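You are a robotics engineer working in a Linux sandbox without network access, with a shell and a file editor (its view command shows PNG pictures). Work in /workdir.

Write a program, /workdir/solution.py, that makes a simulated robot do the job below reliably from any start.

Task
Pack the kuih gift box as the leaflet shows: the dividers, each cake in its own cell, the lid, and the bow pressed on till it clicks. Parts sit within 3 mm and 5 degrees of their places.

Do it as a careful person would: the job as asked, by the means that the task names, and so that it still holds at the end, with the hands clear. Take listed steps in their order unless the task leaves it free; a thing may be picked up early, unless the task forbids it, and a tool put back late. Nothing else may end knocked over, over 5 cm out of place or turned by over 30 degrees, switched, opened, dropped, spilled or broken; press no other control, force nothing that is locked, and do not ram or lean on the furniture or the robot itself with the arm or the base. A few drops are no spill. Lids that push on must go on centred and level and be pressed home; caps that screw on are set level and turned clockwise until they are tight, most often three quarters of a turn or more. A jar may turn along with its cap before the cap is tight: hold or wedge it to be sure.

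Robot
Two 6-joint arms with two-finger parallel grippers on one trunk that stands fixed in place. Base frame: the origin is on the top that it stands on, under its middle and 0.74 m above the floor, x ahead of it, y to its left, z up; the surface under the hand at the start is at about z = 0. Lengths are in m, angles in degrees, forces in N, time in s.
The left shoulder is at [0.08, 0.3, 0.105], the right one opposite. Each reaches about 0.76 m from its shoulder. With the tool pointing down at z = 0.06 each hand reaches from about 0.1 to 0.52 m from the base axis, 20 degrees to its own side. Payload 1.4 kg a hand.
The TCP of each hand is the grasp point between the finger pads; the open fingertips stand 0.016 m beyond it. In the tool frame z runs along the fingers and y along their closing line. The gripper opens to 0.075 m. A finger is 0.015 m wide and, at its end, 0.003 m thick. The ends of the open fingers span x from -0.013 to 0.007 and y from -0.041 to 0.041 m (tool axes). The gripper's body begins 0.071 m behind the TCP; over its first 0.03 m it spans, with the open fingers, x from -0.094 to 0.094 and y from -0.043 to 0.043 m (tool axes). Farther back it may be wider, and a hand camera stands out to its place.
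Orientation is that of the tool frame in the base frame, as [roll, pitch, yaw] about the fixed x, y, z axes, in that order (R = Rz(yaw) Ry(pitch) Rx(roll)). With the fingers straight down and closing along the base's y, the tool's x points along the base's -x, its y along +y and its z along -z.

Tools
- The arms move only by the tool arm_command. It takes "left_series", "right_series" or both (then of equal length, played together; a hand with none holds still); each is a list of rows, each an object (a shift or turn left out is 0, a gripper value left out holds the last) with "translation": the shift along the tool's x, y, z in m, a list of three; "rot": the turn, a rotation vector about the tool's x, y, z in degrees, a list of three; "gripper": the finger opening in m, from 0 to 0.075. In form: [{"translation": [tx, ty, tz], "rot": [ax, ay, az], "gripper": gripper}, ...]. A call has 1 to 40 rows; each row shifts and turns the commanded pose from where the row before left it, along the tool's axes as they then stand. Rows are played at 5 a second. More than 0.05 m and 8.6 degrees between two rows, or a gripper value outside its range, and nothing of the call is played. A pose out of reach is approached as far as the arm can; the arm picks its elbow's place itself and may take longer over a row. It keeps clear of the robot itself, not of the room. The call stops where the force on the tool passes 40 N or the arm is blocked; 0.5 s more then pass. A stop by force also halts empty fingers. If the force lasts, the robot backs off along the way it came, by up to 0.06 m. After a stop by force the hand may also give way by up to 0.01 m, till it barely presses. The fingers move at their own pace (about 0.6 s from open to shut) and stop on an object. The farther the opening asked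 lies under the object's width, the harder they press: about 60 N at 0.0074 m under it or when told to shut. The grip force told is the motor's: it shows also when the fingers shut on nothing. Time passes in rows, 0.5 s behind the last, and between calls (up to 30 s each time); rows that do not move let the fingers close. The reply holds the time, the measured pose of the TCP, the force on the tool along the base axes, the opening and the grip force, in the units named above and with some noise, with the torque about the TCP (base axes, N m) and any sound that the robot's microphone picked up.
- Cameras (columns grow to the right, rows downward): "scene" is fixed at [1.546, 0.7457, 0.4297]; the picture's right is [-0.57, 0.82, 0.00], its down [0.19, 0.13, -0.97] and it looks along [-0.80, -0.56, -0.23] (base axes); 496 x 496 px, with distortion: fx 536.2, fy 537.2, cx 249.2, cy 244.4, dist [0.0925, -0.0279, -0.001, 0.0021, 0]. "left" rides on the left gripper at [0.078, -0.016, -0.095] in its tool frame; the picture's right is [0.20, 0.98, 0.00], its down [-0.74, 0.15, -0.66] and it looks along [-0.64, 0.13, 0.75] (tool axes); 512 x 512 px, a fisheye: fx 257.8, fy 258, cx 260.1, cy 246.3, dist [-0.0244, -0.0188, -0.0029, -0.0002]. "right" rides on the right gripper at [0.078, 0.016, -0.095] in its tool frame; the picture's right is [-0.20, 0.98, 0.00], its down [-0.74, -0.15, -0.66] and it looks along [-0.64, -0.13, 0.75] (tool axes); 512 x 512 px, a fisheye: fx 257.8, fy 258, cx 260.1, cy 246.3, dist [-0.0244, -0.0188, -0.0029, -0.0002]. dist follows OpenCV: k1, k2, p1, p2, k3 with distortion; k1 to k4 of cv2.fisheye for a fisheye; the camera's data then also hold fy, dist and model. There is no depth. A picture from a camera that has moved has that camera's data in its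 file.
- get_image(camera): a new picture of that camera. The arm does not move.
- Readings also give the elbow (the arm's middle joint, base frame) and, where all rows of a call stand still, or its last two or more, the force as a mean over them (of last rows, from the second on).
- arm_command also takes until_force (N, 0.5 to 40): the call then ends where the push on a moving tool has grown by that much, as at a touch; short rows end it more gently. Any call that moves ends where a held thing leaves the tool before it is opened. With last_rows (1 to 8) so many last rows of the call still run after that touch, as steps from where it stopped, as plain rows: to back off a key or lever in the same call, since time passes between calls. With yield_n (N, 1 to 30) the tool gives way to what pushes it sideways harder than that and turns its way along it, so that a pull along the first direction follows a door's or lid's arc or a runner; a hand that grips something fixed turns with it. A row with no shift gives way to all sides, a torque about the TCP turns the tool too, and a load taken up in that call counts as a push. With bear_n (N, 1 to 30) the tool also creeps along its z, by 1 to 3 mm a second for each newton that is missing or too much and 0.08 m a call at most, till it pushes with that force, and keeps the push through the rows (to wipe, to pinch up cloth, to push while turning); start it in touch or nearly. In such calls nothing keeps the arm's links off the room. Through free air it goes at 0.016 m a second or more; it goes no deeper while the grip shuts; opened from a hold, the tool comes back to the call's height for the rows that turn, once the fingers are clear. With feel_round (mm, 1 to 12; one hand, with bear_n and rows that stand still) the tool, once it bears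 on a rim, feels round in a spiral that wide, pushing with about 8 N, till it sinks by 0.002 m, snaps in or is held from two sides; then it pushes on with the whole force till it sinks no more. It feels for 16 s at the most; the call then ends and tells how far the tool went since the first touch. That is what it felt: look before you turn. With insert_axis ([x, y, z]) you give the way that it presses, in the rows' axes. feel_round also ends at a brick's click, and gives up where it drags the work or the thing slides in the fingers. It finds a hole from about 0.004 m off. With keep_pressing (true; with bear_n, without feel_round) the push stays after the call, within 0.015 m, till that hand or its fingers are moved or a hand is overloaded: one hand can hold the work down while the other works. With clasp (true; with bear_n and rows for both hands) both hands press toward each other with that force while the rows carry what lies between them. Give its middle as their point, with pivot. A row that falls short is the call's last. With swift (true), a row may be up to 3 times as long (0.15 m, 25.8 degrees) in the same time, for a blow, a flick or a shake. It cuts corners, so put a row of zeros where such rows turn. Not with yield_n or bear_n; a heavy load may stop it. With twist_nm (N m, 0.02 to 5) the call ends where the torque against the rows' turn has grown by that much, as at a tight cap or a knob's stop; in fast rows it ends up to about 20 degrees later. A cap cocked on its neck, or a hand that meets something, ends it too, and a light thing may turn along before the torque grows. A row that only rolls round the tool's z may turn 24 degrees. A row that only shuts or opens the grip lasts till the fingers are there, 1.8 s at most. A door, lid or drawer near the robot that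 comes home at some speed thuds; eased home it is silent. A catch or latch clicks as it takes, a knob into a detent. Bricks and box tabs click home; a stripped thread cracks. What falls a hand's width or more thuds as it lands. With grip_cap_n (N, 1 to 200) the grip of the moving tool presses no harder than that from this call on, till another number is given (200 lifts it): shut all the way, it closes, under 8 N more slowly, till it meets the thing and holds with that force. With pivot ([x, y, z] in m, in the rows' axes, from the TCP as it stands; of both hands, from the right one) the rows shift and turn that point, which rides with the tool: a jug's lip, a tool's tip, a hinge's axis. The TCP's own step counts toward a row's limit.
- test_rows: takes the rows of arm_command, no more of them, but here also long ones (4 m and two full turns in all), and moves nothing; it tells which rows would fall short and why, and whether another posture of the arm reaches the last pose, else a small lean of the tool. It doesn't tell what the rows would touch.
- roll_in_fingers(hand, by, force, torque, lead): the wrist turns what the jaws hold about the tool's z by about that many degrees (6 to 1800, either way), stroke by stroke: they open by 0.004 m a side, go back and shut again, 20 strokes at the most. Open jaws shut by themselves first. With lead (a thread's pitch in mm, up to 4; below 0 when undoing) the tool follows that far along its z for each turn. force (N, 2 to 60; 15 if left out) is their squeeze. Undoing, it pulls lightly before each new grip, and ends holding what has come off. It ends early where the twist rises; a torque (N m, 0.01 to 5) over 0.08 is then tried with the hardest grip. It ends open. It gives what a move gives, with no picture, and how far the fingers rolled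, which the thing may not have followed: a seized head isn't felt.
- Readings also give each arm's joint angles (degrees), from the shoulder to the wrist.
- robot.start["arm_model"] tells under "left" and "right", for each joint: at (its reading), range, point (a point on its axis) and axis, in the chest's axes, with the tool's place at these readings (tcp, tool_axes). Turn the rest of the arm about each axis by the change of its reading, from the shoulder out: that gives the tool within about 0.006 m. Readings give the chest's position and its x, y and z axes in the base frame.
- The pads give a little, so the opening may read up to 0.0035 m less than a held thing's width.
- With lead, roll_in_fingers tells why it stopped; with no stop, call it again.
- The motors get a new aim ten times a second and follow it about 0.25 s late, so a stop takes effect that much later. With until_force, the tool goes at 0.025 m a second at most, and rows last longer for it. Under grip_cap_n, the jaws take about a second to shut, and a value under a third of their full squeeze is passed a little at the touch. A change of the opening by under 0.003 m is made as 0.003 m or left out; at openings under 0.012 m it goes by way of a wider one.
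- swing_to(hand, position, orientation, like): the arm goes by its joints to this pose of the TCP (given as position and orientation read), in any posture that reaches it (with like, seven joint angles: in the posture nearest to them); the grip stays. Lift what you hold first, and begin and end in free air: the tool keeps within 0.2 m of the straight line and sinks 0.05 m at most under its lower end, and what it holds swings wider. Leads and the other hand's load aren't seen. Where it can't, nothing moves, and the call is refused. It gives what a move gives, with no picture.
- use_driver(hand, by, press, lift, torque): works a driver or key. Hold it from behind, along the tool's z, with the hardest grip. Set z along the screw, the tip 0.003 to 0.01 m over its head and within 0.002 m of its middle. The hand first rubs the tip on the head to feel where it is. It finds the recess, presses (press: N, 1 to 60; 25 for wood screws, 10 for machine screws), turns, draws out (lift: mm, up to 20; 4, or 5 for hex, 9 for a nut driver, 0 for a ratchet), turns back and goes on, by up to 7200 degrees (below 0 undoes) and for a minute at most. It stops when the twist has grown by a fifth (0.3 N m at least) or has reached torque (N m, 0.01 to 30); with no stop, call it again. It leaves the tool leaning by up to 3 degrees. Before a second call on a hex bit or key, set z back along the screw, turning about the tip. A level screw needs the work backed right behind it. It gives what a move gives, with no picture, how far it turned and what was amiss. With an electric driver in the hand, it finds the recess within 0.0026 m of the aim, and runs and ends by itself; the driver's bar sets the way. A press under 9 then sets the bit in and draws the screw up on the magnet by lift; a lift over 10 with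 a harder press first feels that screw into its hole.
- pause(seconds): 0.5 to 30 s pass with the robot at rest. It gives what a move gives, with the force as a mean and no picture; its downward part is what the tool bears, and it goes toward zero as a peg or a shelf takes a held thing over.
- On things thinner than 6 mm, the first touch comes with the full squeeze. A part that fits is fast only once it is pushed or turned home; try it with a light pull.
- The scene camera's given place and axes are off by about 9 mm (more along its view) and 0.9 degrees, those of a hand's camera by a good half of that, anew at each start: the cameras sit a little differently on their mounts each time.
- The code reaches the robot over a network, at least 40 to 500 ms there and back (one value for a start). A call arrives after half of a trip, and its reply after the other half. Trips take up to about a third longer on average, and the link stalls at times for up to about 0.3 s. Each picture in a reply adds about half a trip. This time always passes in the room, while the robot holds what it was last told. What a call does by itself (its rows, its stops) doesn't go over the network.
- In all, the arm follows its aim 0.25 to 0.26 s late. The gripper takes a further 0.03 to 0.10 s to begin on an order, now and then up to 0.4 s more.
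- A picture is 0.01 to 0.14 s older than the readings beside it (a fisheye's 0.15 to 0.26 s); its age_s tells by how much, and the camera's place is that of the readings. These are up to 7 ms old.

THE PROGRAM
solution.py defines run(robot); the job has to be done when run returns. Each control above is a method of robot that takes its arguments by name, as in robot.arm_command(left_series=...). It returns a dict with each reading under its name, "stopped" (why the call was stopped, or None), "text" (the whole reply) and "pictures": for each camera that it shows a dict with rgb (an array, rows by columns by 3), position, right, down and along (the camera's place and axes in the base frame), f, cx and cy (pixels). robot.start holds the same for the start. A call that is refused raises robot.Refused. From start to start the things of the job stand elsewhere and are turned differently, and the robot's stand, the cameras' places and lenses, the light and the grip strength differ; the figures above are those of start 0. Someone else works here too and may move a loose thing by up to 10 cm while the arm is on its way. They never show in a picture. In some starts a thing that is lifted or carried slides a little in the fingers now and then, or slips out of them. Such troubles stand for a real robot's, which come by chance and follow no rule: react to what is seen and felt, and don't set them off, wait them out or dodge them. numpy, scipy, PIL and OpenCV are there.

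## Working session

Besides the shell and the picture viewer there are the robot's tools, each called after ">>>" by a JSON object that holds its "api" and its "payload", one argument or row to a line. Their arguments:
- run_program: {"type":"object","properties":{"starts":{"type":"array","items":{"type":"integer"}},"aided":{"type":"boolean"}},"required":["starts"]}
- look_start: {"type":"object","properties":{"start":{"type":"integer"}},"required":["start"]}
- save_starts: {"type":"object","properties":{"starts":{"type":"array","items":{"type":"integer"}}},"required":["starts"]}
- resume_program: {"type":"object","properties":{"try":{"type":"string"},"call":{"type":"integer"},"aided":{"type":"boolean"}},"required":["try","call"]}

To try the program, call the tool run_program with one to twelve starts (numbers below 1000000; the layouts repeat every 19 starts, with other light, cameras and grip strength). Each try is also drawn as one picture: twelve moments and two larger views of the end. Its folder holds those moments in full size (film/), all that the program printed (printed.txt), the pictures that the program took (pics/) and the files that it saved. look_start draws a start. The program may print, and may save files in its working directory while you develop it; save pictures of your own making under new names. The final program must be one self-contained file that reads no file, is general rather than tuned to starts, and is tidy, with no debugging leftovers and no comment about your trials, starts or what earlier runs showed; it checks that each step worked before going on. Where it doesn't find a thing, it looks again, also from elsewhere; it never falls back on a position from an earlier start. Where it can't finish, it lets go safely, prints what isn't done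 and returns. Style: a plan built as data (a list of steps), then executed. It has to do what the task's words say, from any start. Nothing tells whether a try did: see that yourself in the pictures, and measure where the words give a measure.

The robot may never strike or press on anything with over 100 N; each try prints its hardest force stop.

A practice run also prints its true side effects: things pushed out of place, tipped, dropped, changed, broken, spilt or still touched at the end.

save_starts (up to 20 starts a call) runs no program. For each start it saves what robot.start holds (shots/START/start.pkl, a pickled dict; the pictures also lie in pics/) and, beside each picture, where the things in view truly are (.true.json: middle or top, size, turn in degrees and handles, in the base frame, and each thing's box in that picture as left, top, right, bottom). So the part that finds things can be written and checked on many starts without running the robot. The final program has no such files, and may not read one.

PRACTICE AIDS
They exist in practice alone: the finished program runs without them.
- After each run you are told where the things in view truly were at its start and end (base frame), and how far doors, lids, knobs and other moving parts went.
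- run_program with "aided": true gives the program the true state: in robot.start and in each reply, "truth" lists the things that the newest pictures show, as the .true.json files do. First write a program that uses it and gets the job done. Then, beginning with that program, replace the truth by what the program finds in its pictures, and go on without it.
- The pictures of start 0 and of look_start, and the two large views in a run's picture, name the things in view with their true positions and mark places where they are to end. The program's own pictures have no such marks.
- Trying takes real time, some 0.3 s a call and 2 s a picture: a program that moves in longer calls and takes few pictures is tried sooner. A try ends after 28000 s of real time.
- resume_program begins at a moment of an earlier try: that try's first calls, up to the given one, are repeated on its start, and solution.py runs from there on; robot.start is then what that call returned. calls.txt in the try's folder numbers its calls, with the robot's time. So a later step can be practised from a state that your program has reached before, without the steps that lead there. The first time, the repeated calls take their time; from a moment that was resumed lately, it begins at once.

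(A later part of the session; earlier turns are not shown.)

```bash
cd /workdir/dev; wc -l src/*.py; cat src/i_ways.py
```

```text
   210 src/a_geometry.py
   189 src/b_things.py
   303 src/c_seeing.py
   171 src/d_belief.py
   106 src/e_eye.py
   141 src/f_arm.py
   239 src/g_world.py
   163 src/h_moves.py
   366 src/i_ways.py
   369 src/j_work.py
    68 src/k_plan.py
  2325 total
# ---------------------------------------------------------------- choosing grips

def pinch(x, low, tilt):
    """The tool in a thing's axes, its pads at x and its lowest point at low (mm), tilted by so many degrees."""
    rise = (9 if tilt > 0 else 1) * np.sin(tilt * DEG) + 8 * np.cos(tilt * DEG)
    return shift(x * MM, 0, (low + rise) * MM) @ leaning(tilt) @ shift(2 * MM, 0, -6 * MM)


def fingertip(tilt):
    """The tool, tilted by so many degrees, with its shut fingertips at the origin."""
    return leaning(tilt) @ shift(-np.minimum(3 + np.asarray(tilt) / 3, 6.5) * MM, 0, -14.5 * MM)


def side_tip(tilt, roll):
    """The tool, tilted, splayed and rolled onto either side, with its lower fingertip at the origin."""
    return leaning(tilt) @ about(2, roll * np.pi / 2) @ shift(-3 * MM, roll * (SPLAY / 2 + 2.7 * MM), -14 * MM)


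@contextlib.contextmanager
def supposing(places):
    """Lets things stand elsewhere, each on what it stands on now, for the length of a thought."""
    known = {thing: thing.local for thing in places}
    try:
        for thing in places:
            thing.local = places[thing]
        yield
    finally:
        for thing in places:
            thing.local = known[thing]


def shares(parts):
    """Weights for these parts by which each family counts the same."""
    families = [part.family for part in parts]
    return np.array([1 / families.count(family) / len(set(families)) for family in families])


class Hold:
    """The ways to grip a kind of thing: variants (tool pose, cost), each in all turns of the thing's symmetry.

    The fingers open by spare beyond its width, and never shut farther on a soft thing than it gives (mm).
    """

    def __init__(self, turns, variants, width, spare, force, give=None):
        poses, costs = zip(*variants)
        self.turns = about(2, np.arange(turns) * 2 * np.pi / turns)[:, None]
        self.grasps = self.turns @ np.array(poses)
        self.costs, self.width, self.spare, self.force = np.array(costs), width * MM, spare * MM, force
        self.shut = (width - give) * MM if give else 0


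def upright(low, tilts, cost=0):
    return [(pinch(0, low, tilt), cost + ((tilt - 12) / 30) ** 2) for tilt in tilts]


CAKE_TILTS = (-8, 2, 12, 20, 28, 35, 42)
DIVIDER = Hold(2, [(pinch(x, 12.5, tilt), (tilt / 50) ** 4 + max(-x - 50 + tilt / 3, 0) ** 2 / 1500)
                   for x in (-77, -70, -62, -54, -46, -8) for tilt in (0, 10, 20, 28, 35, 41, 46, 50, 53, 55)]
               + [(pinch(12, 12.5, tilt), .5 + abs(tilt) / 40) for tilt in (-20, -10, 0, 10)]
               + [(pinch(-83, 12.5, tilt), (tilt / 50) ** 4 + .5) for tilt in (46, 50, 53, 56, 59)], 3, 14, 200)
HOLDS = {
    'yellow divider': DIVIDER,
    'white divider': DIVIDER,
    **{tint + ' cake': Hold(4, upright(6, CAKE_TILTS) + upright(13, CAKE_TILTS, 1.5), 32, 18.4, 1, 7.7)
       for tint in ('pink', 'yellow', 'blue', 'green')},
    'red cake': Hold(24, upright(4.5, CAKE_TILTS), 34, 18.7, 1, 8),
    'lid': Hold(4, [(about(2, turn * DEG) @ pose, cost) for turn in range(0, 90, 15)
                    for pose, cost in upright(21.5, (0, 10, 18, 25, 32, 38, 44))], 15.6, 22, 200),
    'bow': Hold(24, upright(13, CAKE_TILTS), 45, 17, 4, 13.5),
    'box': Hold(4, [(shift(0, 91.5 * MM) @ about(2, turn) @ pinch(x, 23, tilt), (tilt / 45) ** 2 + abs(x) / 150)
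                    for turn in (0, np.pi) for x in (-59, 0, 59) for tilt in (0, 12, 24, 36, 46)], 3, 18, 30),
}
RUN_UP = 7.3 * MM       # gentle fingers shut 3 mm at a time: from this far off their third step takes a soft thing
PICK_LIFTS = ((0, 0), (.012, .003), (.028, .028))       # up and back along the tool: at the thing, above it, hovering
PUT_LIFTS = ((0, 0), (.05, 0))
DRAW = 55 * MM                                          # how far a divider may be drawn out and still stand in its slot
SPLAY = 50 * MM
LID_BEARINGS = square(78, 16, 3)                        # where a fingertip may bear on the lid to slide it (mm)
FOOTPRINTS = dict(box=(92, 92), lid=(96, 96), rack=(89, 60))      # half their sides (mm)


def footing(plan, thing, poses):
    """The least room round a flat thing at each pose."""
    points = np.array(brick(*np.linspace(-1, 1, 13) * np.c_[list(FOOTPRINTS[thing.kind])], [0]))
    return View.sample(plan, World.cells(apply(poses, points * MM))).min(-1)


class Slides:
    """The poses to which a flat thing can be slid over a floor plan, and how long the way to each is."""

    def __init__(self, thing, plan, turns=0):
        nodes = np.moveaxis(np.mgrid[-35:36, -35:36, -turns:turns + 1], 0, -1)
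        self.nodes, self.start, self.pitch = nodes.reshape(-1, 3), thing.pose, np.array([.012, .012, 7.5 * DEG])
        home, room = len(self.nodes) // 2, np.full(len(self.nodes), -1.)
        poses = self.poses(self.nodes)
        roomy = View.sample(plan, World.cells(poses[:, :3, 3])) > min(FOOTPRINTS[thing.kind]) * MM - .015
        roomy[home] = True
        room[roomy] = footing(plan, thing, poses[roomy])
        free = np.flatnonzero(room >= min(room[home] - MM, 2 * MM))
        a, b = free[cKDTree(self.nodes[free]).query_pairs(1.8, output_type='ndarray').T]
        tight = np.exp(.5 - (room[a] + room[b]) / .015)
        weights = norm((self.nodes[a] - self.nodes[b]) * self.pitch * [1, 1, .15]) * (1 + 3 * tight)
        self.lengths, self.before = dijkstra(csr_matrix((weights, (a, b)), room.shape * 2), False, home, True)
        self.goals = np.flatnonzero(np.isfinite(self.lengths))

    def poses(self, nodes):
        x, y, turn = (nodes * self.pitch).T
        return shift(x, y) @ self.start @ about(2, turn)

    def path(self, goal):
        """The poses on the way to a goal, smoothed."""
        way = [goal]
        while self.before[way[0]] >= 0:
            way.insert(0, self.before[way[0]])
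        nodes = self.nodes[np.pad(way, 2, 'edge')]
        return self.poses((nodes[:-2] + nodes[1:-1] + nodes[2:]) / 3)


@dataclass
class Way:
    """One way to put a part in: the arm, the thing, the tool in the thing's axes and the thing's place in the box."""
    cost: float
    arm: Arm
    thing: Thing
    grasp: np.ndarray
    place: np.ndarray


@dataclass
class Haul:
    """One way to slide a thing: the fingers' opening, its poses and the tool's, and where things stand after it."""
    arm: Arm
    thing: Thing
    opening: float
    path: np.ndarray
    poses: np.ndarray
    after: dict

    @property
    def grasp(self):
        return inv(self.path[0]) @ self.poses[0]

    def sweep(self):
        """Balls that fill the room that it takes."""
        hand = self.arm.balls(self.arm.joints_for(np.r_[self.poses, raised(self.poses, *PICK_LIFTS[-1])]), self.opening)
        return np.concatenate([*hand, *carry(self.path, self.thing.bulk.balls)])


class Planner(Mover):
    """Weighs the grips by reach and by room."""

    def __init__(self, robot):
        super().__init__(robot)
        self.packed, self.clicked, self.setbacks = {}, False, 0

    def gape(self, thing):
        """How far the fingers open to take a thing; in a cell there is less room."""
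        hold = HOLDS[thing.kind]
        in_box = thing.family == 'cake' and self.level(thing.kind, thing.pose) == FLOOR
        return hold.width + (RUN_UP if in_box else hold.spare)

    def efforts(self, arm, poses, lifts, opening=None, but=()):
        """The cost of having the tool at each pose and above it; room counts if an opening is given."""
        q = arm.joints_for(np.array([raised(poses, *lift) for lift in lifts]))
        cost = arm.strain(q).max(0)
        able = np.isfinite(cost)
        if opening is not None and able.any():
            room = self.room(arm, q[:, able], opening, but, alone=True).min(0)
            cost[able] += np.where(room > MM, 3 * MM / np.maximum(room, MM), np.inf)
        return cost

    def grasps(self, thing):
        """The tool's possible poses in a thing's axes, by turn and variant; a held thing has but one variant."""
        hold = HOLDS[thing.kind]
        return hold.turns @ inv(thing.local) if self.holder(thing) else hold.grasps

    def picks(self, arm, thing, but=()):
        hold = HOLDS[thing.kind]
        if self.holder(thing):
            return np.where((np.arange(len(hold.turns))[:, None] == 0) & (arm.held is thing), 0, np.inf)
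        under = [self.rack] * ('divider' in thing.kind) + [self.tray] * ('cake' in thing.kind)
        poses = thing.pose @ hold.grasps
        return hold.costs + self.efforts(arm, poses, PICK_LIFTS, self.gape(thing), (thing, *under, *but))

    def puts(self, arm, part, boxes, but=None):
        places = boxes @ raised(part.place, .008 * ('divider' in part.kind))
        poses = places[..., None, None, :, :] @ self.grasps(self.spares(part)[0])
        return self.efforts(arm, poses, PUT_LIFTS, but and HOLDS[part.kind].width + 5 * MM, but)

    def spares(self, part):
        """The things that may serve as a part: the one that was taken for it, or else those not yet packed."""
        if part in self.packed:
            return [self.packed[part]]
        return [thing for thing in self.found(*self.packed.values()) if thing.kind == part.kind]

    def way(self, part, things=None):
        """The best way to put a part in with the box where it stands, or None."""
        best, grasps = None, self.grasps(self.spares(part)[0])
        for arm, thing in itertools.product(self.arms, things or self.spares(part)):
            picks = self.picks(arm, thing)
            if np.isfinite(picks).any():
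                puts = self.puts(arm, part, self.box.pose, (thing,))
                costs = picks.min(0) + puts.min(0) + .3 * norm(arm.pose[:3, 3] - thing.pose[:3, 3])
                k = (costs + self.dice.random(len(costs)) * max(self.setbacks - 1, 0)).argmin()
                if costs[k] < (best.cost if best else np.inf):
                    grasp = grasps[picks[:, k].argmin(), k]
                    best = Way(costs[k], arm, thing, grasp, part.place @ grasps[puts[:, k].argmin(), k] @ inv(grasp))
        return best

    def drag(self, thing, path, *but):
        """The best haul that leads a thing along a path in a grip, or None; things in but are no obstacle."""
        grasps, gape, choices = HOLDS[thing.kind].grasps.reshape(-1, 4, 4), self.gape(thing), []
        for arm in (arm for arm in self.arms if arm.held is None):
            cost = self.picks(arm, thing, but).ravel() + arm.strain(arm.joints_for(path[:, None] @ grasps)).max(0)
            choices += [(cost[k], arm, path @ grasps[k]) for k in np.argsort(cost)[:8] if np.isfinite(cost[k])]
        for _, arm, poses in sorted(choices, key=lambda choice: choice[0]):
            q = arm.joints_for(np.r_[poses, [raised(poses[-1], *PICK_LIFTS[-1])]])
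            riding = thing, thing.parent, *self.contents(thing, thing.parent or thing)
            room = self.room(arm, q, gape, (*riding, *but), alone=True)
            if np.isfinite(arm.strain(q)).all() and room.min() > (6 * MM if thing is self.box else MM):
                return Haul(arm, thing, gape, path, poses, {thing: path[-1]})

    def beyond(self, points, reach):
        """How far past a reach each point lies from the arm that is nearer to it."""
        return np.maximum(np.min([norm((points - arm.chain.base)[..., :2]) for arm in self.arms], 0) - reach, 0)

    def too_far(self, dividers):
        """How much nearer a divider at each pose has to come for an easy grip; told by where the wrist would be."""
        return self.beyond(apply(dividers, [(-.205, 0, 0), (.205, 0, 0)]), .472).min(-1)

    def swing(self, but):
        """The rack's pose that has its dividers best in reach; it stays so near its place that it may be left there."""
        rack, plan = self.rack, self.floor_plan(self.rack, *but)
        aside, turn = np.array(brick(np.linspace(-.03, .03, 7), np.linspace(-22, 22, 9) * DEG, [0])).T[:2]
        poses = np.r_[[rack.pose], (rack.pose if rack.home is None else rack.home) @ flat(0, aside, turn)]
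        worst = self.too_far(poses[:, None] @ np.array([divider.local for divider in self.contents(rack)])).max(-1)
        fuss = np.array([apart(rack.pose, pose) @ [.1, .02] for pose in poses]) + .01 * (np.arange(len(poses)) > 0)
        rooms = footing(plan, rack, poses)
        costs = np.maximum(worst - DRAW + .015, 0) + fuss
        return poses[np.where(rooms >= min(rooms[0], 4 * MM), costs, np.inf).argmin()]

    def drawn_out(self, divider, rack):
        """Where a divider is best drawn to along its slot, with the rack at this pose."""
        start = rack @ divider.local
        lack = self.too_far(start)
        ends = start @ shift(np.array([-1, 1]) * min(lack + .01, DRAW) - divider.local[0, 3])
        end = ends[self.too_far(ends).argmin()]
        return start if lack < .02 or self.too_far(end) > lack - .012 else end

    def tugs(self, *but):
        """The hauls that bring far dividers within reach along their slots; the first also swings the rack."""
        rack, hauls, after, marks = self.rack, [], {}, np.linspace(0, 1, 6)
        goal = self.swing(but) if self.contents(rack) else None
        for divider in sorted(self.contents(rack), key=lambda divider: self.too_far(divider.pose)):
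            with supposing(after):
                end = self.drawn_out(divider, goal)
                swung = between(rack.pose, goal, marks) @ divider.local
                path = np.r_[swung, between(swung[-1], end, marks[1:])]
                haul = apart(divider.pose, end) @ [1, .1] > .01 and self.drag(divider, path, *but)
            if haul:
                haul.after = {rack: goal, divider: inv(goal) @ end}
                hauls, after = hauls + [haul], after | haul.after
        return hauls

    def touches(self, but):
        """For each arm: the tool poses with a fingertip on the lid, their costs and their sides of its middle."""
        spots, touches = apply(self.lid.pose, np.array(LID_BEARINGS) * MM), []
        tilts, yaws = np.arange(30, 73, 6), np.arange(-30, 31, 10)[:, None, None]
        for arm, roll in itertools.product(self.arms, (-1, 1)):
            headings = np.arctan2(*(spots - arm.chain.base).T[1::-1]) + yaws * DEG
            poses = (frame(spots) @ about(2, headings) @ side_tip(tilts, roll)[:, None]).reshape(-1, 4, 4)
            costs = self.efforts(arm, raised(poses, 6 * MM), PICK_LIFTS, SPLAY, but) + poses[:, 2, 2] / 3
            sides, able = np.resize(unit((spots - self.lid.pose[:3, 3])[:, :2]), (len(poses), 2)), costs < 1.8
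            touches += [(arm, poses[able], costs[able], sides[able])] * int(able.any())
        return touches

    def rub(self, touches, path, *but):
        """The best haul that draws the lid along a path, trailing behind a fingertip; or None."""
        moves, but, least, best = path @ inv(path[0]), (self.lid, *but), 3.5, None
        for arm, starts, efforts, sides in touches:
            askew = 4 * (1 - sides @ unit(moves[-1, :2, 3]))
            some = np.argsort(efforts + askew + self.efforts(arm, moves[-1] @ starts, PICK_LIFTS))[:40]
            poses = moves[:, None] @ starts[some]
            efforts = np.maximum(efforts[some], self.efforts(arm, poses[-1], PICK_LIFTS, SPLAY, but))
            efforts += askew[some] + self.efforts(arm, poses[::3], PICK_LIFTS[:1], SPLAY, but).max(0)
            if efforts.min() < least:
                least = efforts.min()
                best = Haul(arm, self.lid, SPLAY, path, poses[:, efforts.argmin()], {self.lid: path[-1]})
        return best

    def lid_lack(self, poses):
        """How much nearer the lid has to come for an easy grip on its stud."""
        return self.beyond(poses[..., :3, 3], .6)

    def lid_haul(self, *but):
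        """The best haul that brings the lid within reach or nearer to it, or None; things in but are no obstacle."""
        but = [*but, *self.contents(*but)]
        slides, touches = Slides(self.lid, self.floor_plan(self.lid, *but)), self.touches(but)
        goals = slides.poses(slides.nodes[slides.goals])
        costs = self.lid_lack(goals) + .1 * slides.lengths[slides.goals]
        for _ in range(40):
            k = costs.argmin()
            if costs[k] > self.lid_lack(self.lid.pose) - .01:
                return None
            haul = self.rub(touches, slides.path(slides.goals[k]), *but)
            if haul:
                return haul
            costs[norm((goals - goals[k])[:, :3, 3]) < .02] = np.inf

    def poke(self, point):
        """The best arm and tool pose to press on a point from above."""
        tilts, choices = np.arange(0, 50, 5), []
        for arm in self.arms:
            poses = frame(point) @ about(2, np.arctan2(*(point - arm.chain.base)[1::-1])) @ fingertip(tilts)
            costs = self.efforts(arm, poses, ((-.01, 0), (.04, 0))) + tilts / 30 + norm(arm.pose[:3, 3] - point)
            choices.append((costs.min(), arm, poses[costs.argmin()]))
        return min(choices, key=lambda choice: choice[0])[1:]

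    def ease(self, parts):
        """What these parts cost on average with the box where it stands; it weighs most that the first can go in."""
        costs = [[way.cost if way else 20 for way in (self.way(part, [thing]) for thing in self.spares(part))]
                 for part in parts]
        return shares(parts) @ [np.mean(each) for each in costs] + 40 * (min(costs[0]) >= 20)

    def guess_ease(self, parts, poses):
        """The same for the box at each of many poses, going by the reach alone."""
        total = np.zeros(len(poses))
        for part, share in zip(parts, shares(parts)):
            costs = np.full((len(self.spares(part)), len(poses)), 20.)
            for arm in self.arms:
                picks = np.array([self.picks(arm, thing, (self.box,)).min(0) for thing in self.spares(part)])
                if np.isfinite(picks).any():
                    costs = np.minimum(costs, (picks[:, None] + self.puts(arm, part, poses).min(1)).min(-1))
            total += share * costs.mean(0)
        return total

    def stand(self, parts, hauls=()):
        """The haul to a better stand for the box, clear of other hauls, and the turn of its axes there; or None."""
        box, after = self.box, {thing: place for haul in hauls for thing, place in haul.after.items()}
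        swept = np.concatenate([haul.sweep() for haul in hauls] + [[(0, 0, 9, 0)]])
        with supposing(after):
            now = self.ease(parts) if box.bulk.gap(box.pose, swept) > 5 * MM else np.inf
        if now < 2:
            return None
        slides = Slides(box, self.floor_plan(box), 12)
        column, row, turn = slides.nodes[slides.goals].T
        goals = slides.goals[((column + row) % 2 == 0) & (turn % 2 == 0)]
        goals = goals[footing(self.floor_plan(box, balls=swept), box, slides.poses(slides.nodes[goals])) > .011]
        labels = np.array([0] if self.contents(box) else [0, np.pi / 2])
        goals, labels = np.repeat(goals, len(labels)), np.tile(labels, len(goals))
        poses, fuss = slides.poses(slides.nodes[goals]) @ about(2, labels), .5 + slides.lengths[goals] * .7
        with supposing(after):
            rough = fuss + self.guess_ease(parts, poses)
        best = None
        for tried in range(60):
            if not rough.min(initial=np.inf) < now - .1 or best and tried > 14:
                break
            k = rough.argmin()
            alike = (norm((poses - poses[k])[:, :3, 3]) < .03) & (abs(wrap(yaw_of(poses) - yaw_of(poses[k]))) < .3)
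            rough[alike] = np.inf
            with supposing(after | {box: poses[k]}):
                cost = self.ease(parts) + fuss[k]
            drag = cost < now and self.drag(box, slides.path(goals[k]))
            if drag:
                now, best = cost, (drag, labels[k])
        return best
```

```bash
cd /workdir/dev; cat src/j_work.py
```

```text
# ---------------------------------------------------------------- the work

TRIES = 7
SET_DOWN = spread(1.5, 1.5, 1.5, 1, 1, 2)       # how far a thing may move as the fingers shut on it or let it go
ON_TABLE = spread(2, 2, .3, .1, .1, 1.5)


class Packer(Planner):
    """Does the steps of the plan, and checks each."""

    def confirm(self, arm, *things):
        """Makes sure by a picture that these things are there, and about where they were thought to be."""
        expected = [thing.pose for thing in things]
        self.look(arm, *things)
        for thing, pose in zip(things, expected):
            if thing.missed or thing.seen < self.looks - 1:
                raise Setback(f'the {thing.kind} is not seen', thing)
            if thing.parent is not arm.tool and self.astray(thing, pose, .012, 10 * DEG):
                raise Setback(f'the {thing.kind} is not where it was')

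    @staticmethod
    def astray(thing, pose, *limits):
        """Whether a thing is farther from a pose than a distance or an angle, in all turns of its symmetry."""
        spin = yaw_of(inv(pose) @ thing.pose)
        spin -= wrap(spin, thing.period) * (thing.period > 45 * DEG)
        return (apart(pose @ about(2, spin), thing.pose) > limits).any()

    def shift_tool(self, arm, *goals, stride=.01):
        if arm.line(*goals, stride=stride):
            raise Setback('the hand was stopped')

    def lower(self, arm, *goals, within=6 * MM, stride=.004):
        """Lowers a held part slowly, and makes sure that it has not come to rest on something."""
        self.shift_tool(arm, *goals, stride=stride)
        if (arm.pose - goals[-1])[2, 3] > within:
            raise Setback(f'the {arm.held.kind} is caught on its way down')

    def back_off(self, arm):
        """Lifts the tool clear: straight up, or backward too where the reach runs out."""
        upward = raised(arm.pose, .05)
        if arm.strain(arm.joints_for(upward)) < .6:
            self.shift_tool(arm, upward)
        else:
            self.shift_tool(arm, *[raised(arm.pose, *lift) for lift in PICK_LIFTS[1:]], stride=.008)

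    def clear(self, arm):
        """Backs off if the tool is down among the things."""
        if arm.pose[2, 3] < .07 + .025 * (self.lid.parent is self.box):
            self.back_off(arm)

    @staticmethod
    def grips(arm, hold):
        """Whether the shut fingers have a thing of the right width between them."""
        if hold.shut:
            return arm.opening < hold.width + 4 * MM and (arm.opening > hold.shut + MM or arm.squeeze > 2)
        return .35 * hold.width < arm.opening < hold.width + 4 * MM and arm.squeeze > 5

    def seize(self, arm, thing, grasp):
        """Brings the open fingers round a thing, looking on the way, and shuts them."""
        hold, gape = HOLDS[thing.kind], self.gape(thing)
        wide = hold.width + hold.spare
        self.go(self.use(arm), arm.joints_for(raised(thing.pose @ grasp, *PICK_LIFTS[-1])), grip=wide)
        if gape < wide:
            arm.grip(gape)
        self.confirm(arm, thing)
        self.shift_tool(arm, raised(thing.pose @ grasp, *PICK_LIFTS[1]))
        self.confirm(arm, thing)
        arm.settle(thing.pose @ grasp, MM * (1 + arm.strain(arm.q)))
        if hold.shut:
            arm.grip(hold.width + RUN_UP)
        arm.grip(hold.shut, hold.force)
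        if not self.grips(arm, hold):
            arm.grip(gape)
            raise Setback(f'the grip on the {thing.kind} is amiss', thing)
        arm.held, thing.taken_at = thing, arm.pose
        squared = untwist(inv(arm.pose) @ thing.pose @ grasp) * [1, 0, 1, 0, 1, 0]
        thing.put(arm.tool, arm.pose @ twist(squared) @ inv(grasp), np.zeros(6))
        self.belief.loosen(thing, .6 * thing.play())

    def release(self, arm, parent, spare=8 * MM):
        thing, arm.held = arm.held, None
        thing.put(parent, thing.pose, SET_DOWN)
        arm.grip(HOLDS[thing.kind].width + spare)

    def lay_flat(self, thing, doubt, parent=None):
        pose = thing.pose
        thing.put(parent, flat(*pose[:2, 3], yaw_of(pose), self.level(thing.kind, pose)), doubt)

    def slide(self, haul):
        """Takes the box by its wall, and leads it over the table."""
        arm = haul.arm
        self.seize(arm, self.box, haul.grasp)
        self.shift_tool(arm, *raised(haul.poses[1:], 1.5 * MM), haul.poses[-1], stride=.012)
        self.release(arm, None, 14 * MM)
        self.lay_flat(self.box, ON_TABLE)
        self.back_off(arm)
        self.confirm(arm, self.box)

    def tug(self, haul):
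        """Takes a divider by its tip, swings the rack with it and draws it along its slot."""
        arm, divider, rack = haul.arm, haul.thing, self.rack
        self.seize(arm, divider, haul.grasp)
        rack.home = rack.pose if rack.home is None else rack.home
        poses = haul.poses @ inv(haul.poses[0]) @ arm.pose
        arm.line(*poses[1:], stride=.006)
        arm.line(arm.pose)
        self.release(arm, None, 14 * MM)
        rack.local = divider.pose @ inv(haul.after[divider])
        self.lay_flat(rack, spread(6, 2, .3, .1, .1, 2))
        divider.put(rack, rack.pose @ haul.after[divider], IN_RACK * [3, 2, 1, 4, 1, 4])
        self.back_off(arm)
        self.confirm(arm, divider)

    def stroke(self, haul):
        """Draws the lid along with a fingertip that bears lightly on it."""
        arm, lid, grasp = self.use(haul.arm), self.lid, haul.grasp
        self.go(arm, arm.joints_for(raised(lid.pose @ grasp, *PICK_LIFTS[-1])), grip=haul.opening)
        self.confirm(arm, lid)
        self.shift_tool(arm, raised(lid.pose @ grasp, *PICK_LIFTS[1]))
        self.confirm(arm, lid)
        start = lid.pose
        arm.settle(raised(start @ grasp, 6 * MM), MM)
        self.shift_tool(arm, raised(start @ grasp, -10 * MM), stride=.004)
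        if abs(arm.pose - start @ grasp)[2, 3] > 4.5 * MM:
            raise Setback('the fingertip has missed the lid', lid)
        touch = arm.pose
        stopped = arm.line(*raised(haul.path[1:] @ inv(haul.path[0]) @ start @ grasp, -10 * MM), stride=.007)
        lid.put(None, frame((arm.pose - touch)[:3, 3] * [1, 1, 0]) @ start, ROUGH / 2)
        if stopped:
            raise Setback('the hand was stopped', lid)
        self.back_off(arm)
        self.inspect(lid)

    def stage(self, parts, hauls=()):
        """Slides the box to where these parts go in with ease, and out of the way of these hauls."""
        stand = self.stand(parts, hauls)
        if stand:
            drag, turn = stand
            if (apart(drag.path[0], drag.path[-1]) > (.008, 2 * DEG)).any():
                self.slide(drag)
            self.box.relabel(turn)

    def draw_dividers(self, parts):
        """Brings far dividers within reach; the box makes way if need be."""
        self.stage(parts, self.tugs(self.box))
        for _ in range(6):
            hauls = self.tugs()
            if not hauls:
                return
            self.tug(hauls[0])

    def draw_lid(self, parts):
        """Brings a far lid within reach, stroke by stroke; the box makes way if need be."""
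        for _ in range(4):
            if self.lid_lack(self.lid.pose) < .02:
                return
            haul, unhindered = self.lid_haul(), self.lid_haul(self.box)
            lack = self.lid_lack(haul.path[-1]) if haul else np.inf
            if unhindered and self.lid_lack(unhindered.path[-1]) < lack - .015:
                self.stage(parts, [unhindered])
                haul = self.lid_haul()
            if haul is None:
                return
            self.stroke(haul)

    def bearing(self, way, offset):
        """The tool pose that has the held part at its place, but for an offset in the place's axes."""
        return self.seat(way.thing, way.place) @ offset @ inv(way.thing.local)

    def seat(self, thing, place):
        """A place in the base frame; the bow's goes by the lid as it truly sits."""
        pose = self.box.pose @ place
        return frame(apply(self.lid.pose, [(0, 0, STUD_FOOT)])[0], pose[:3, :3]) if thing is self.bow else pose

    def set_cake(self, way):
        arm = way.arm
        self.shift_tool(arm, self.bearing(way, shift(z=.04)))
        self.confirm(arm, way.thing, self.box)
        self.lower(arm, self.bearing(way, shift(z=.038)), self.bearing(way, shift(z=.004)), stride=.008)
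        arm.settle(self.bearing(way, shift(z=MM)), .7 * MM)
        self.release(arm, self.box)
        self.lay_flat(way.thing, ON_TABLE, self.box)

    def slot_divider(self, way):
        """Dips the far end in behind the rim, leads it to the far wall and lowers the near end after it."""
        arm, ahead = way.arm, -np.sign(way.grasp[0, 0])

        def pose(height, along, dip):
            far_end = shift(ahead * LENGTH / 2)
            dipped = far_end @ about(1, ahead * dip * DEG) @ inv(far_end)
            return self.bearing(way, shift(ahead * along, 0, height - FLOOR) @ dipped)

        self.shift_tool(arm, pose(.05, -.009, 2), pose(.036, -.009, 4.5))
        for height in (.033, .032):
            self.confirm(arm, way.thing, self.box)
            arm.settle(pose(height, -.009, 4.5), MM, .12)
        heights = FLOOR + np.arange(0, .011, MM)
        q = arm.joints_for(np.array([pose(height, 0, 0) for height in heights]))
        low = heights[np.argmax(np.r_[self.room(arm, q, .011)[:-1] > MM, True])]
        self.shift_tool(arm, pose(.032, .002, 4.5), stride=.004)
        self.lower(arm, pose(.031, .003, 0), pose(.02, .003, 0))
        home = pose(low - 2 * MM, .002, 0)
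        self.lower(arm, home, within=14 * MM)
        short = (arm.pose - home)[2, 3] - 2 * MM
        if short > 3 * MM:      # the far end hangs low in the fingers, and has met the floor first
            dip = -short / (LENGTH / 2 + abs(way.grasp[0, 3])) / DEG
            self.lower(arm, pose(low - 2 * MM + short, .002, dip), within=7 * MM)
        self.release(arm, self.box)
        way.thing.put(self.box, self.box.pose @ way.place, IN_SLOTS)

    def press_on(self, way):
        """Lowers the lid or the bow onto its seat, centred and level; the lid is pressed home as it is held."""
        arm, under = way.arm, self.lid if way.thing is self.bow else self.box
        aside = self.dice.uniform(-1, 1, 2) * min(self.setbacks, 2) * .7 * MM
        self.shift_tool(arm, self.bearing(way, shift(z=.024)))
        for height in (.02, .017 if way.thing is self.bow else .019):
            self.confirm(arm, way.thing, under)
            arm.settle(self.bearing(way, shift(*aside, height)), .6 * MM, way.thing.shape.radius)
        goal = self.bearing(way, shift(*aside, .004))
        self.shift_tool(arm, goal, stride=.004)
        short = (arm.pose - goal)[:3, 3]
        if short[2] > 6 * MM or norm(short[:2]) > 4.5 * MM:
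            raise Setback(f'the {way.thing.kind} is caught on its way down', way.thing, under)
        self.clicked = arm.press(8 if way.thing is self.lid else 2) and way.thing is self.bow
        self.release(arm, self.box, 12 * MM)
        self.belief.loosen(way.thing, ASKEW / 2)

    def click_bow(self):
        """Presses on the bow's top with the shut fingertips till it clicks."""
        top = lambda: apply(self.bow.pose, [(0, 0, self.bow.shape.high[2])])[0]
        arm, pose = self.poke(top())
        self.go(self.use(arm), arm.joints_for(raised(pose, .03)))
        arm.grip(0, 20)
        self.confirm(arm, self.bow, self.lid)
        pose = frame(top() - (pose @ [.003, 0, .0145, 0])[:3], pose[:3, :3])
        arm.settle(raised(pose, .005))
        self.shift_tool(arm, pose)
        self.clicked = arm.press(37)
        self.back_off(arm)
        self.look(arm, self.bow, self.lid)

    def sits(self, part):
        """Whether a part is seen at its place; before saying no, looks again from elsewhere."""
        thing = self.packed.get(part)
        within = (min(1.6 + .2 * self.setbacks, 2.2) if part.family == 'cake' else 3.5) * MM
        if thing is None or thing.parent is not self.box:
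            return False
        for again in (False, True):
            if again or thing.seen != self.looks or part.family == 'divider':
                self.inspect(thing)
            if part.family == 'divider':
                ends = apply(inv(self.box.pose @ part.place) @ thing.pose, brick((-.085, .085), [0], [HEIGHT]))
                if (abs(ends[:, 1:] - [0, HEIGHT]) < 3.5 * MM).all():
                    thing.put(self.box, self.box.pose @ part.place, SNUG)
                    return True
            elif thing is self.lid:
                if self.lid_is_home():
                    return True
            elif not self.astray(thing, self.seat(thing, part.place), within, 3.5 * DEG):
                return True
        return False

    def lid_is_home(self):
        """The lid lies low and level only with the rim inside it; then it also tells where the box stands."""
        lid, box = self.lid, self.box
        level = flat(*lid.pose[:2, 3], yaw_of(lid.pose), LID_SEAT)
        if self.astray(lid, level, 3 * MM, 2 * DEG) or self.astray(lid, box.pose, .05, 20 * DEG):
            return False
        box.local = shift(*(level - box.pose)[:2, 3]) @ box.local
        lid.put(box, level, 3 * SNUG)
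        return True

    def choose(self, part, ahead):
        """A way to put a part in; the lid or the box is first brought within reach where that is needed."""
        way = self.way(part)
        if part.kind == 'lid' and self.lid.parent is None and not (way and way.cost < 1.5):
            self.draw_lid([part])
            way = self.way(part)
        if way is None:
            self.stage([part, *ahead])
            way = self.way(part)
        if way is None:
            under = self.lid if self.covered(self.box) else self.box
            raise Setback(f'there is no way to take the {part.kind} to its place', *self.spares(part), under)
        return way

    def bring(self, part, way):
        """Takes a part and brings it to its place."""
        arm, thing = way.arm, way.thing
        if arm.held is None:
            self.seize(arm, thing, way.grasp)
            self.packed[part] = thing
            self.back_off(arm)
            self.confirm(arm, thing)
        self.go(self.use(arm), arm.joints_for(self.bearing(way, shift(z=PUT_LIFTS[-1][0]))))
        self.confirm(arm, thing, self.lid if thing is self.bow else self.box)
        dict(divider=self.slot_divider, cake=self.set_cake, lid=self.press_on, bow=self.press_on)[part.family](way)
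        self.back_off(arm)
        self.look(arm, thing, *[self.box] * (not self.covered(self.box)))

    def pack(self, part, ahead):
        """Puts a part in its place, unless it is there, and checks it; those ahead count if the box must move."""
        if not self.sits(part):
            self.bring(part, self.choose(part, ahead))
            if not self.sits(part):
                raise Setback(f'the {part.kind} does not sit right')
        if part.kind == 'bow' and not self.clicked:
            self.click_bow()
            if not (self.clicked and self.sits(part)):
                raise Setback('the bow has not clicked home')

    def recover(self, doubted):
        """Gets the hands clear after a setback, and looks for what is in doubt."""
        for arm in self.arms:
            thing = arm.held
            if thing:
                arm.send(arm.aim[None].repeat(4, 0))
            if thing is self.box:
                self.release(arm, None, 14 * MM)
                self.lay_flat(thing, ON_TABLE)
            elif thing and not self.grips(arm, HOLDS[thing.kind]):
                arm.held, doubted = None, {thing, *doubted}
                self.lay_flat(thing, ROUGH)
            self.clear(arm)
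        for thing in doubted:
            arm = self.holder(thing)
            if arm and thing is not self.bow:       # the round bow can hang askew without showing it
                self.park(arm)
                if self.look(arm, thing):
                    continue
            if arm:
                self.put_back(arm)
            self.inspect(thing)

    def put_back(self, arm):
        """Returns a held part to where it was taken from."""
        thing = arm.held
        self.go(self.use(arm), arm.joints_for(raised(thing.taken_at, *PICK_LIFTS[-1])))
        self.shift_tool(arm, *[raised(thing.taken_at, *lift) for lift in PICK_LIFTS[1::-1]], stride=.004)
        self.release(arm, None)
        self.lay_flat(thing, 3 * ON_TABLE)
        self.back_off(arm)

    def persist(self, job, *details):
        """Does a job, and takes it up afresh after a setback."""
        doubted = None
        for self.setbacks in range(TRIES):
            try:
                if doubted is not None:
                    self.recover(doubted)
                return job(self, *details)
            except (Setback, self.robot.Refused) as setback:
                print('Setback:', setback)
                doubted = getattr(setback, 'doubted', ())
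        raise Setback('too many setbacks')

    def let_go(self):
        """Puts back what a hand still holds, and tucks both arms in."""
        for arm in self.arms:
            try:
                self.persist(Packer.withdraw, arm)
            except Setback:
                print(f'The {arm.side} arm could not be tucked in.')

    def withdraw(self, arm):
        if arm.held:
            self.put_back(arm)
        self.clear(arm)
        self.park(arm)
```

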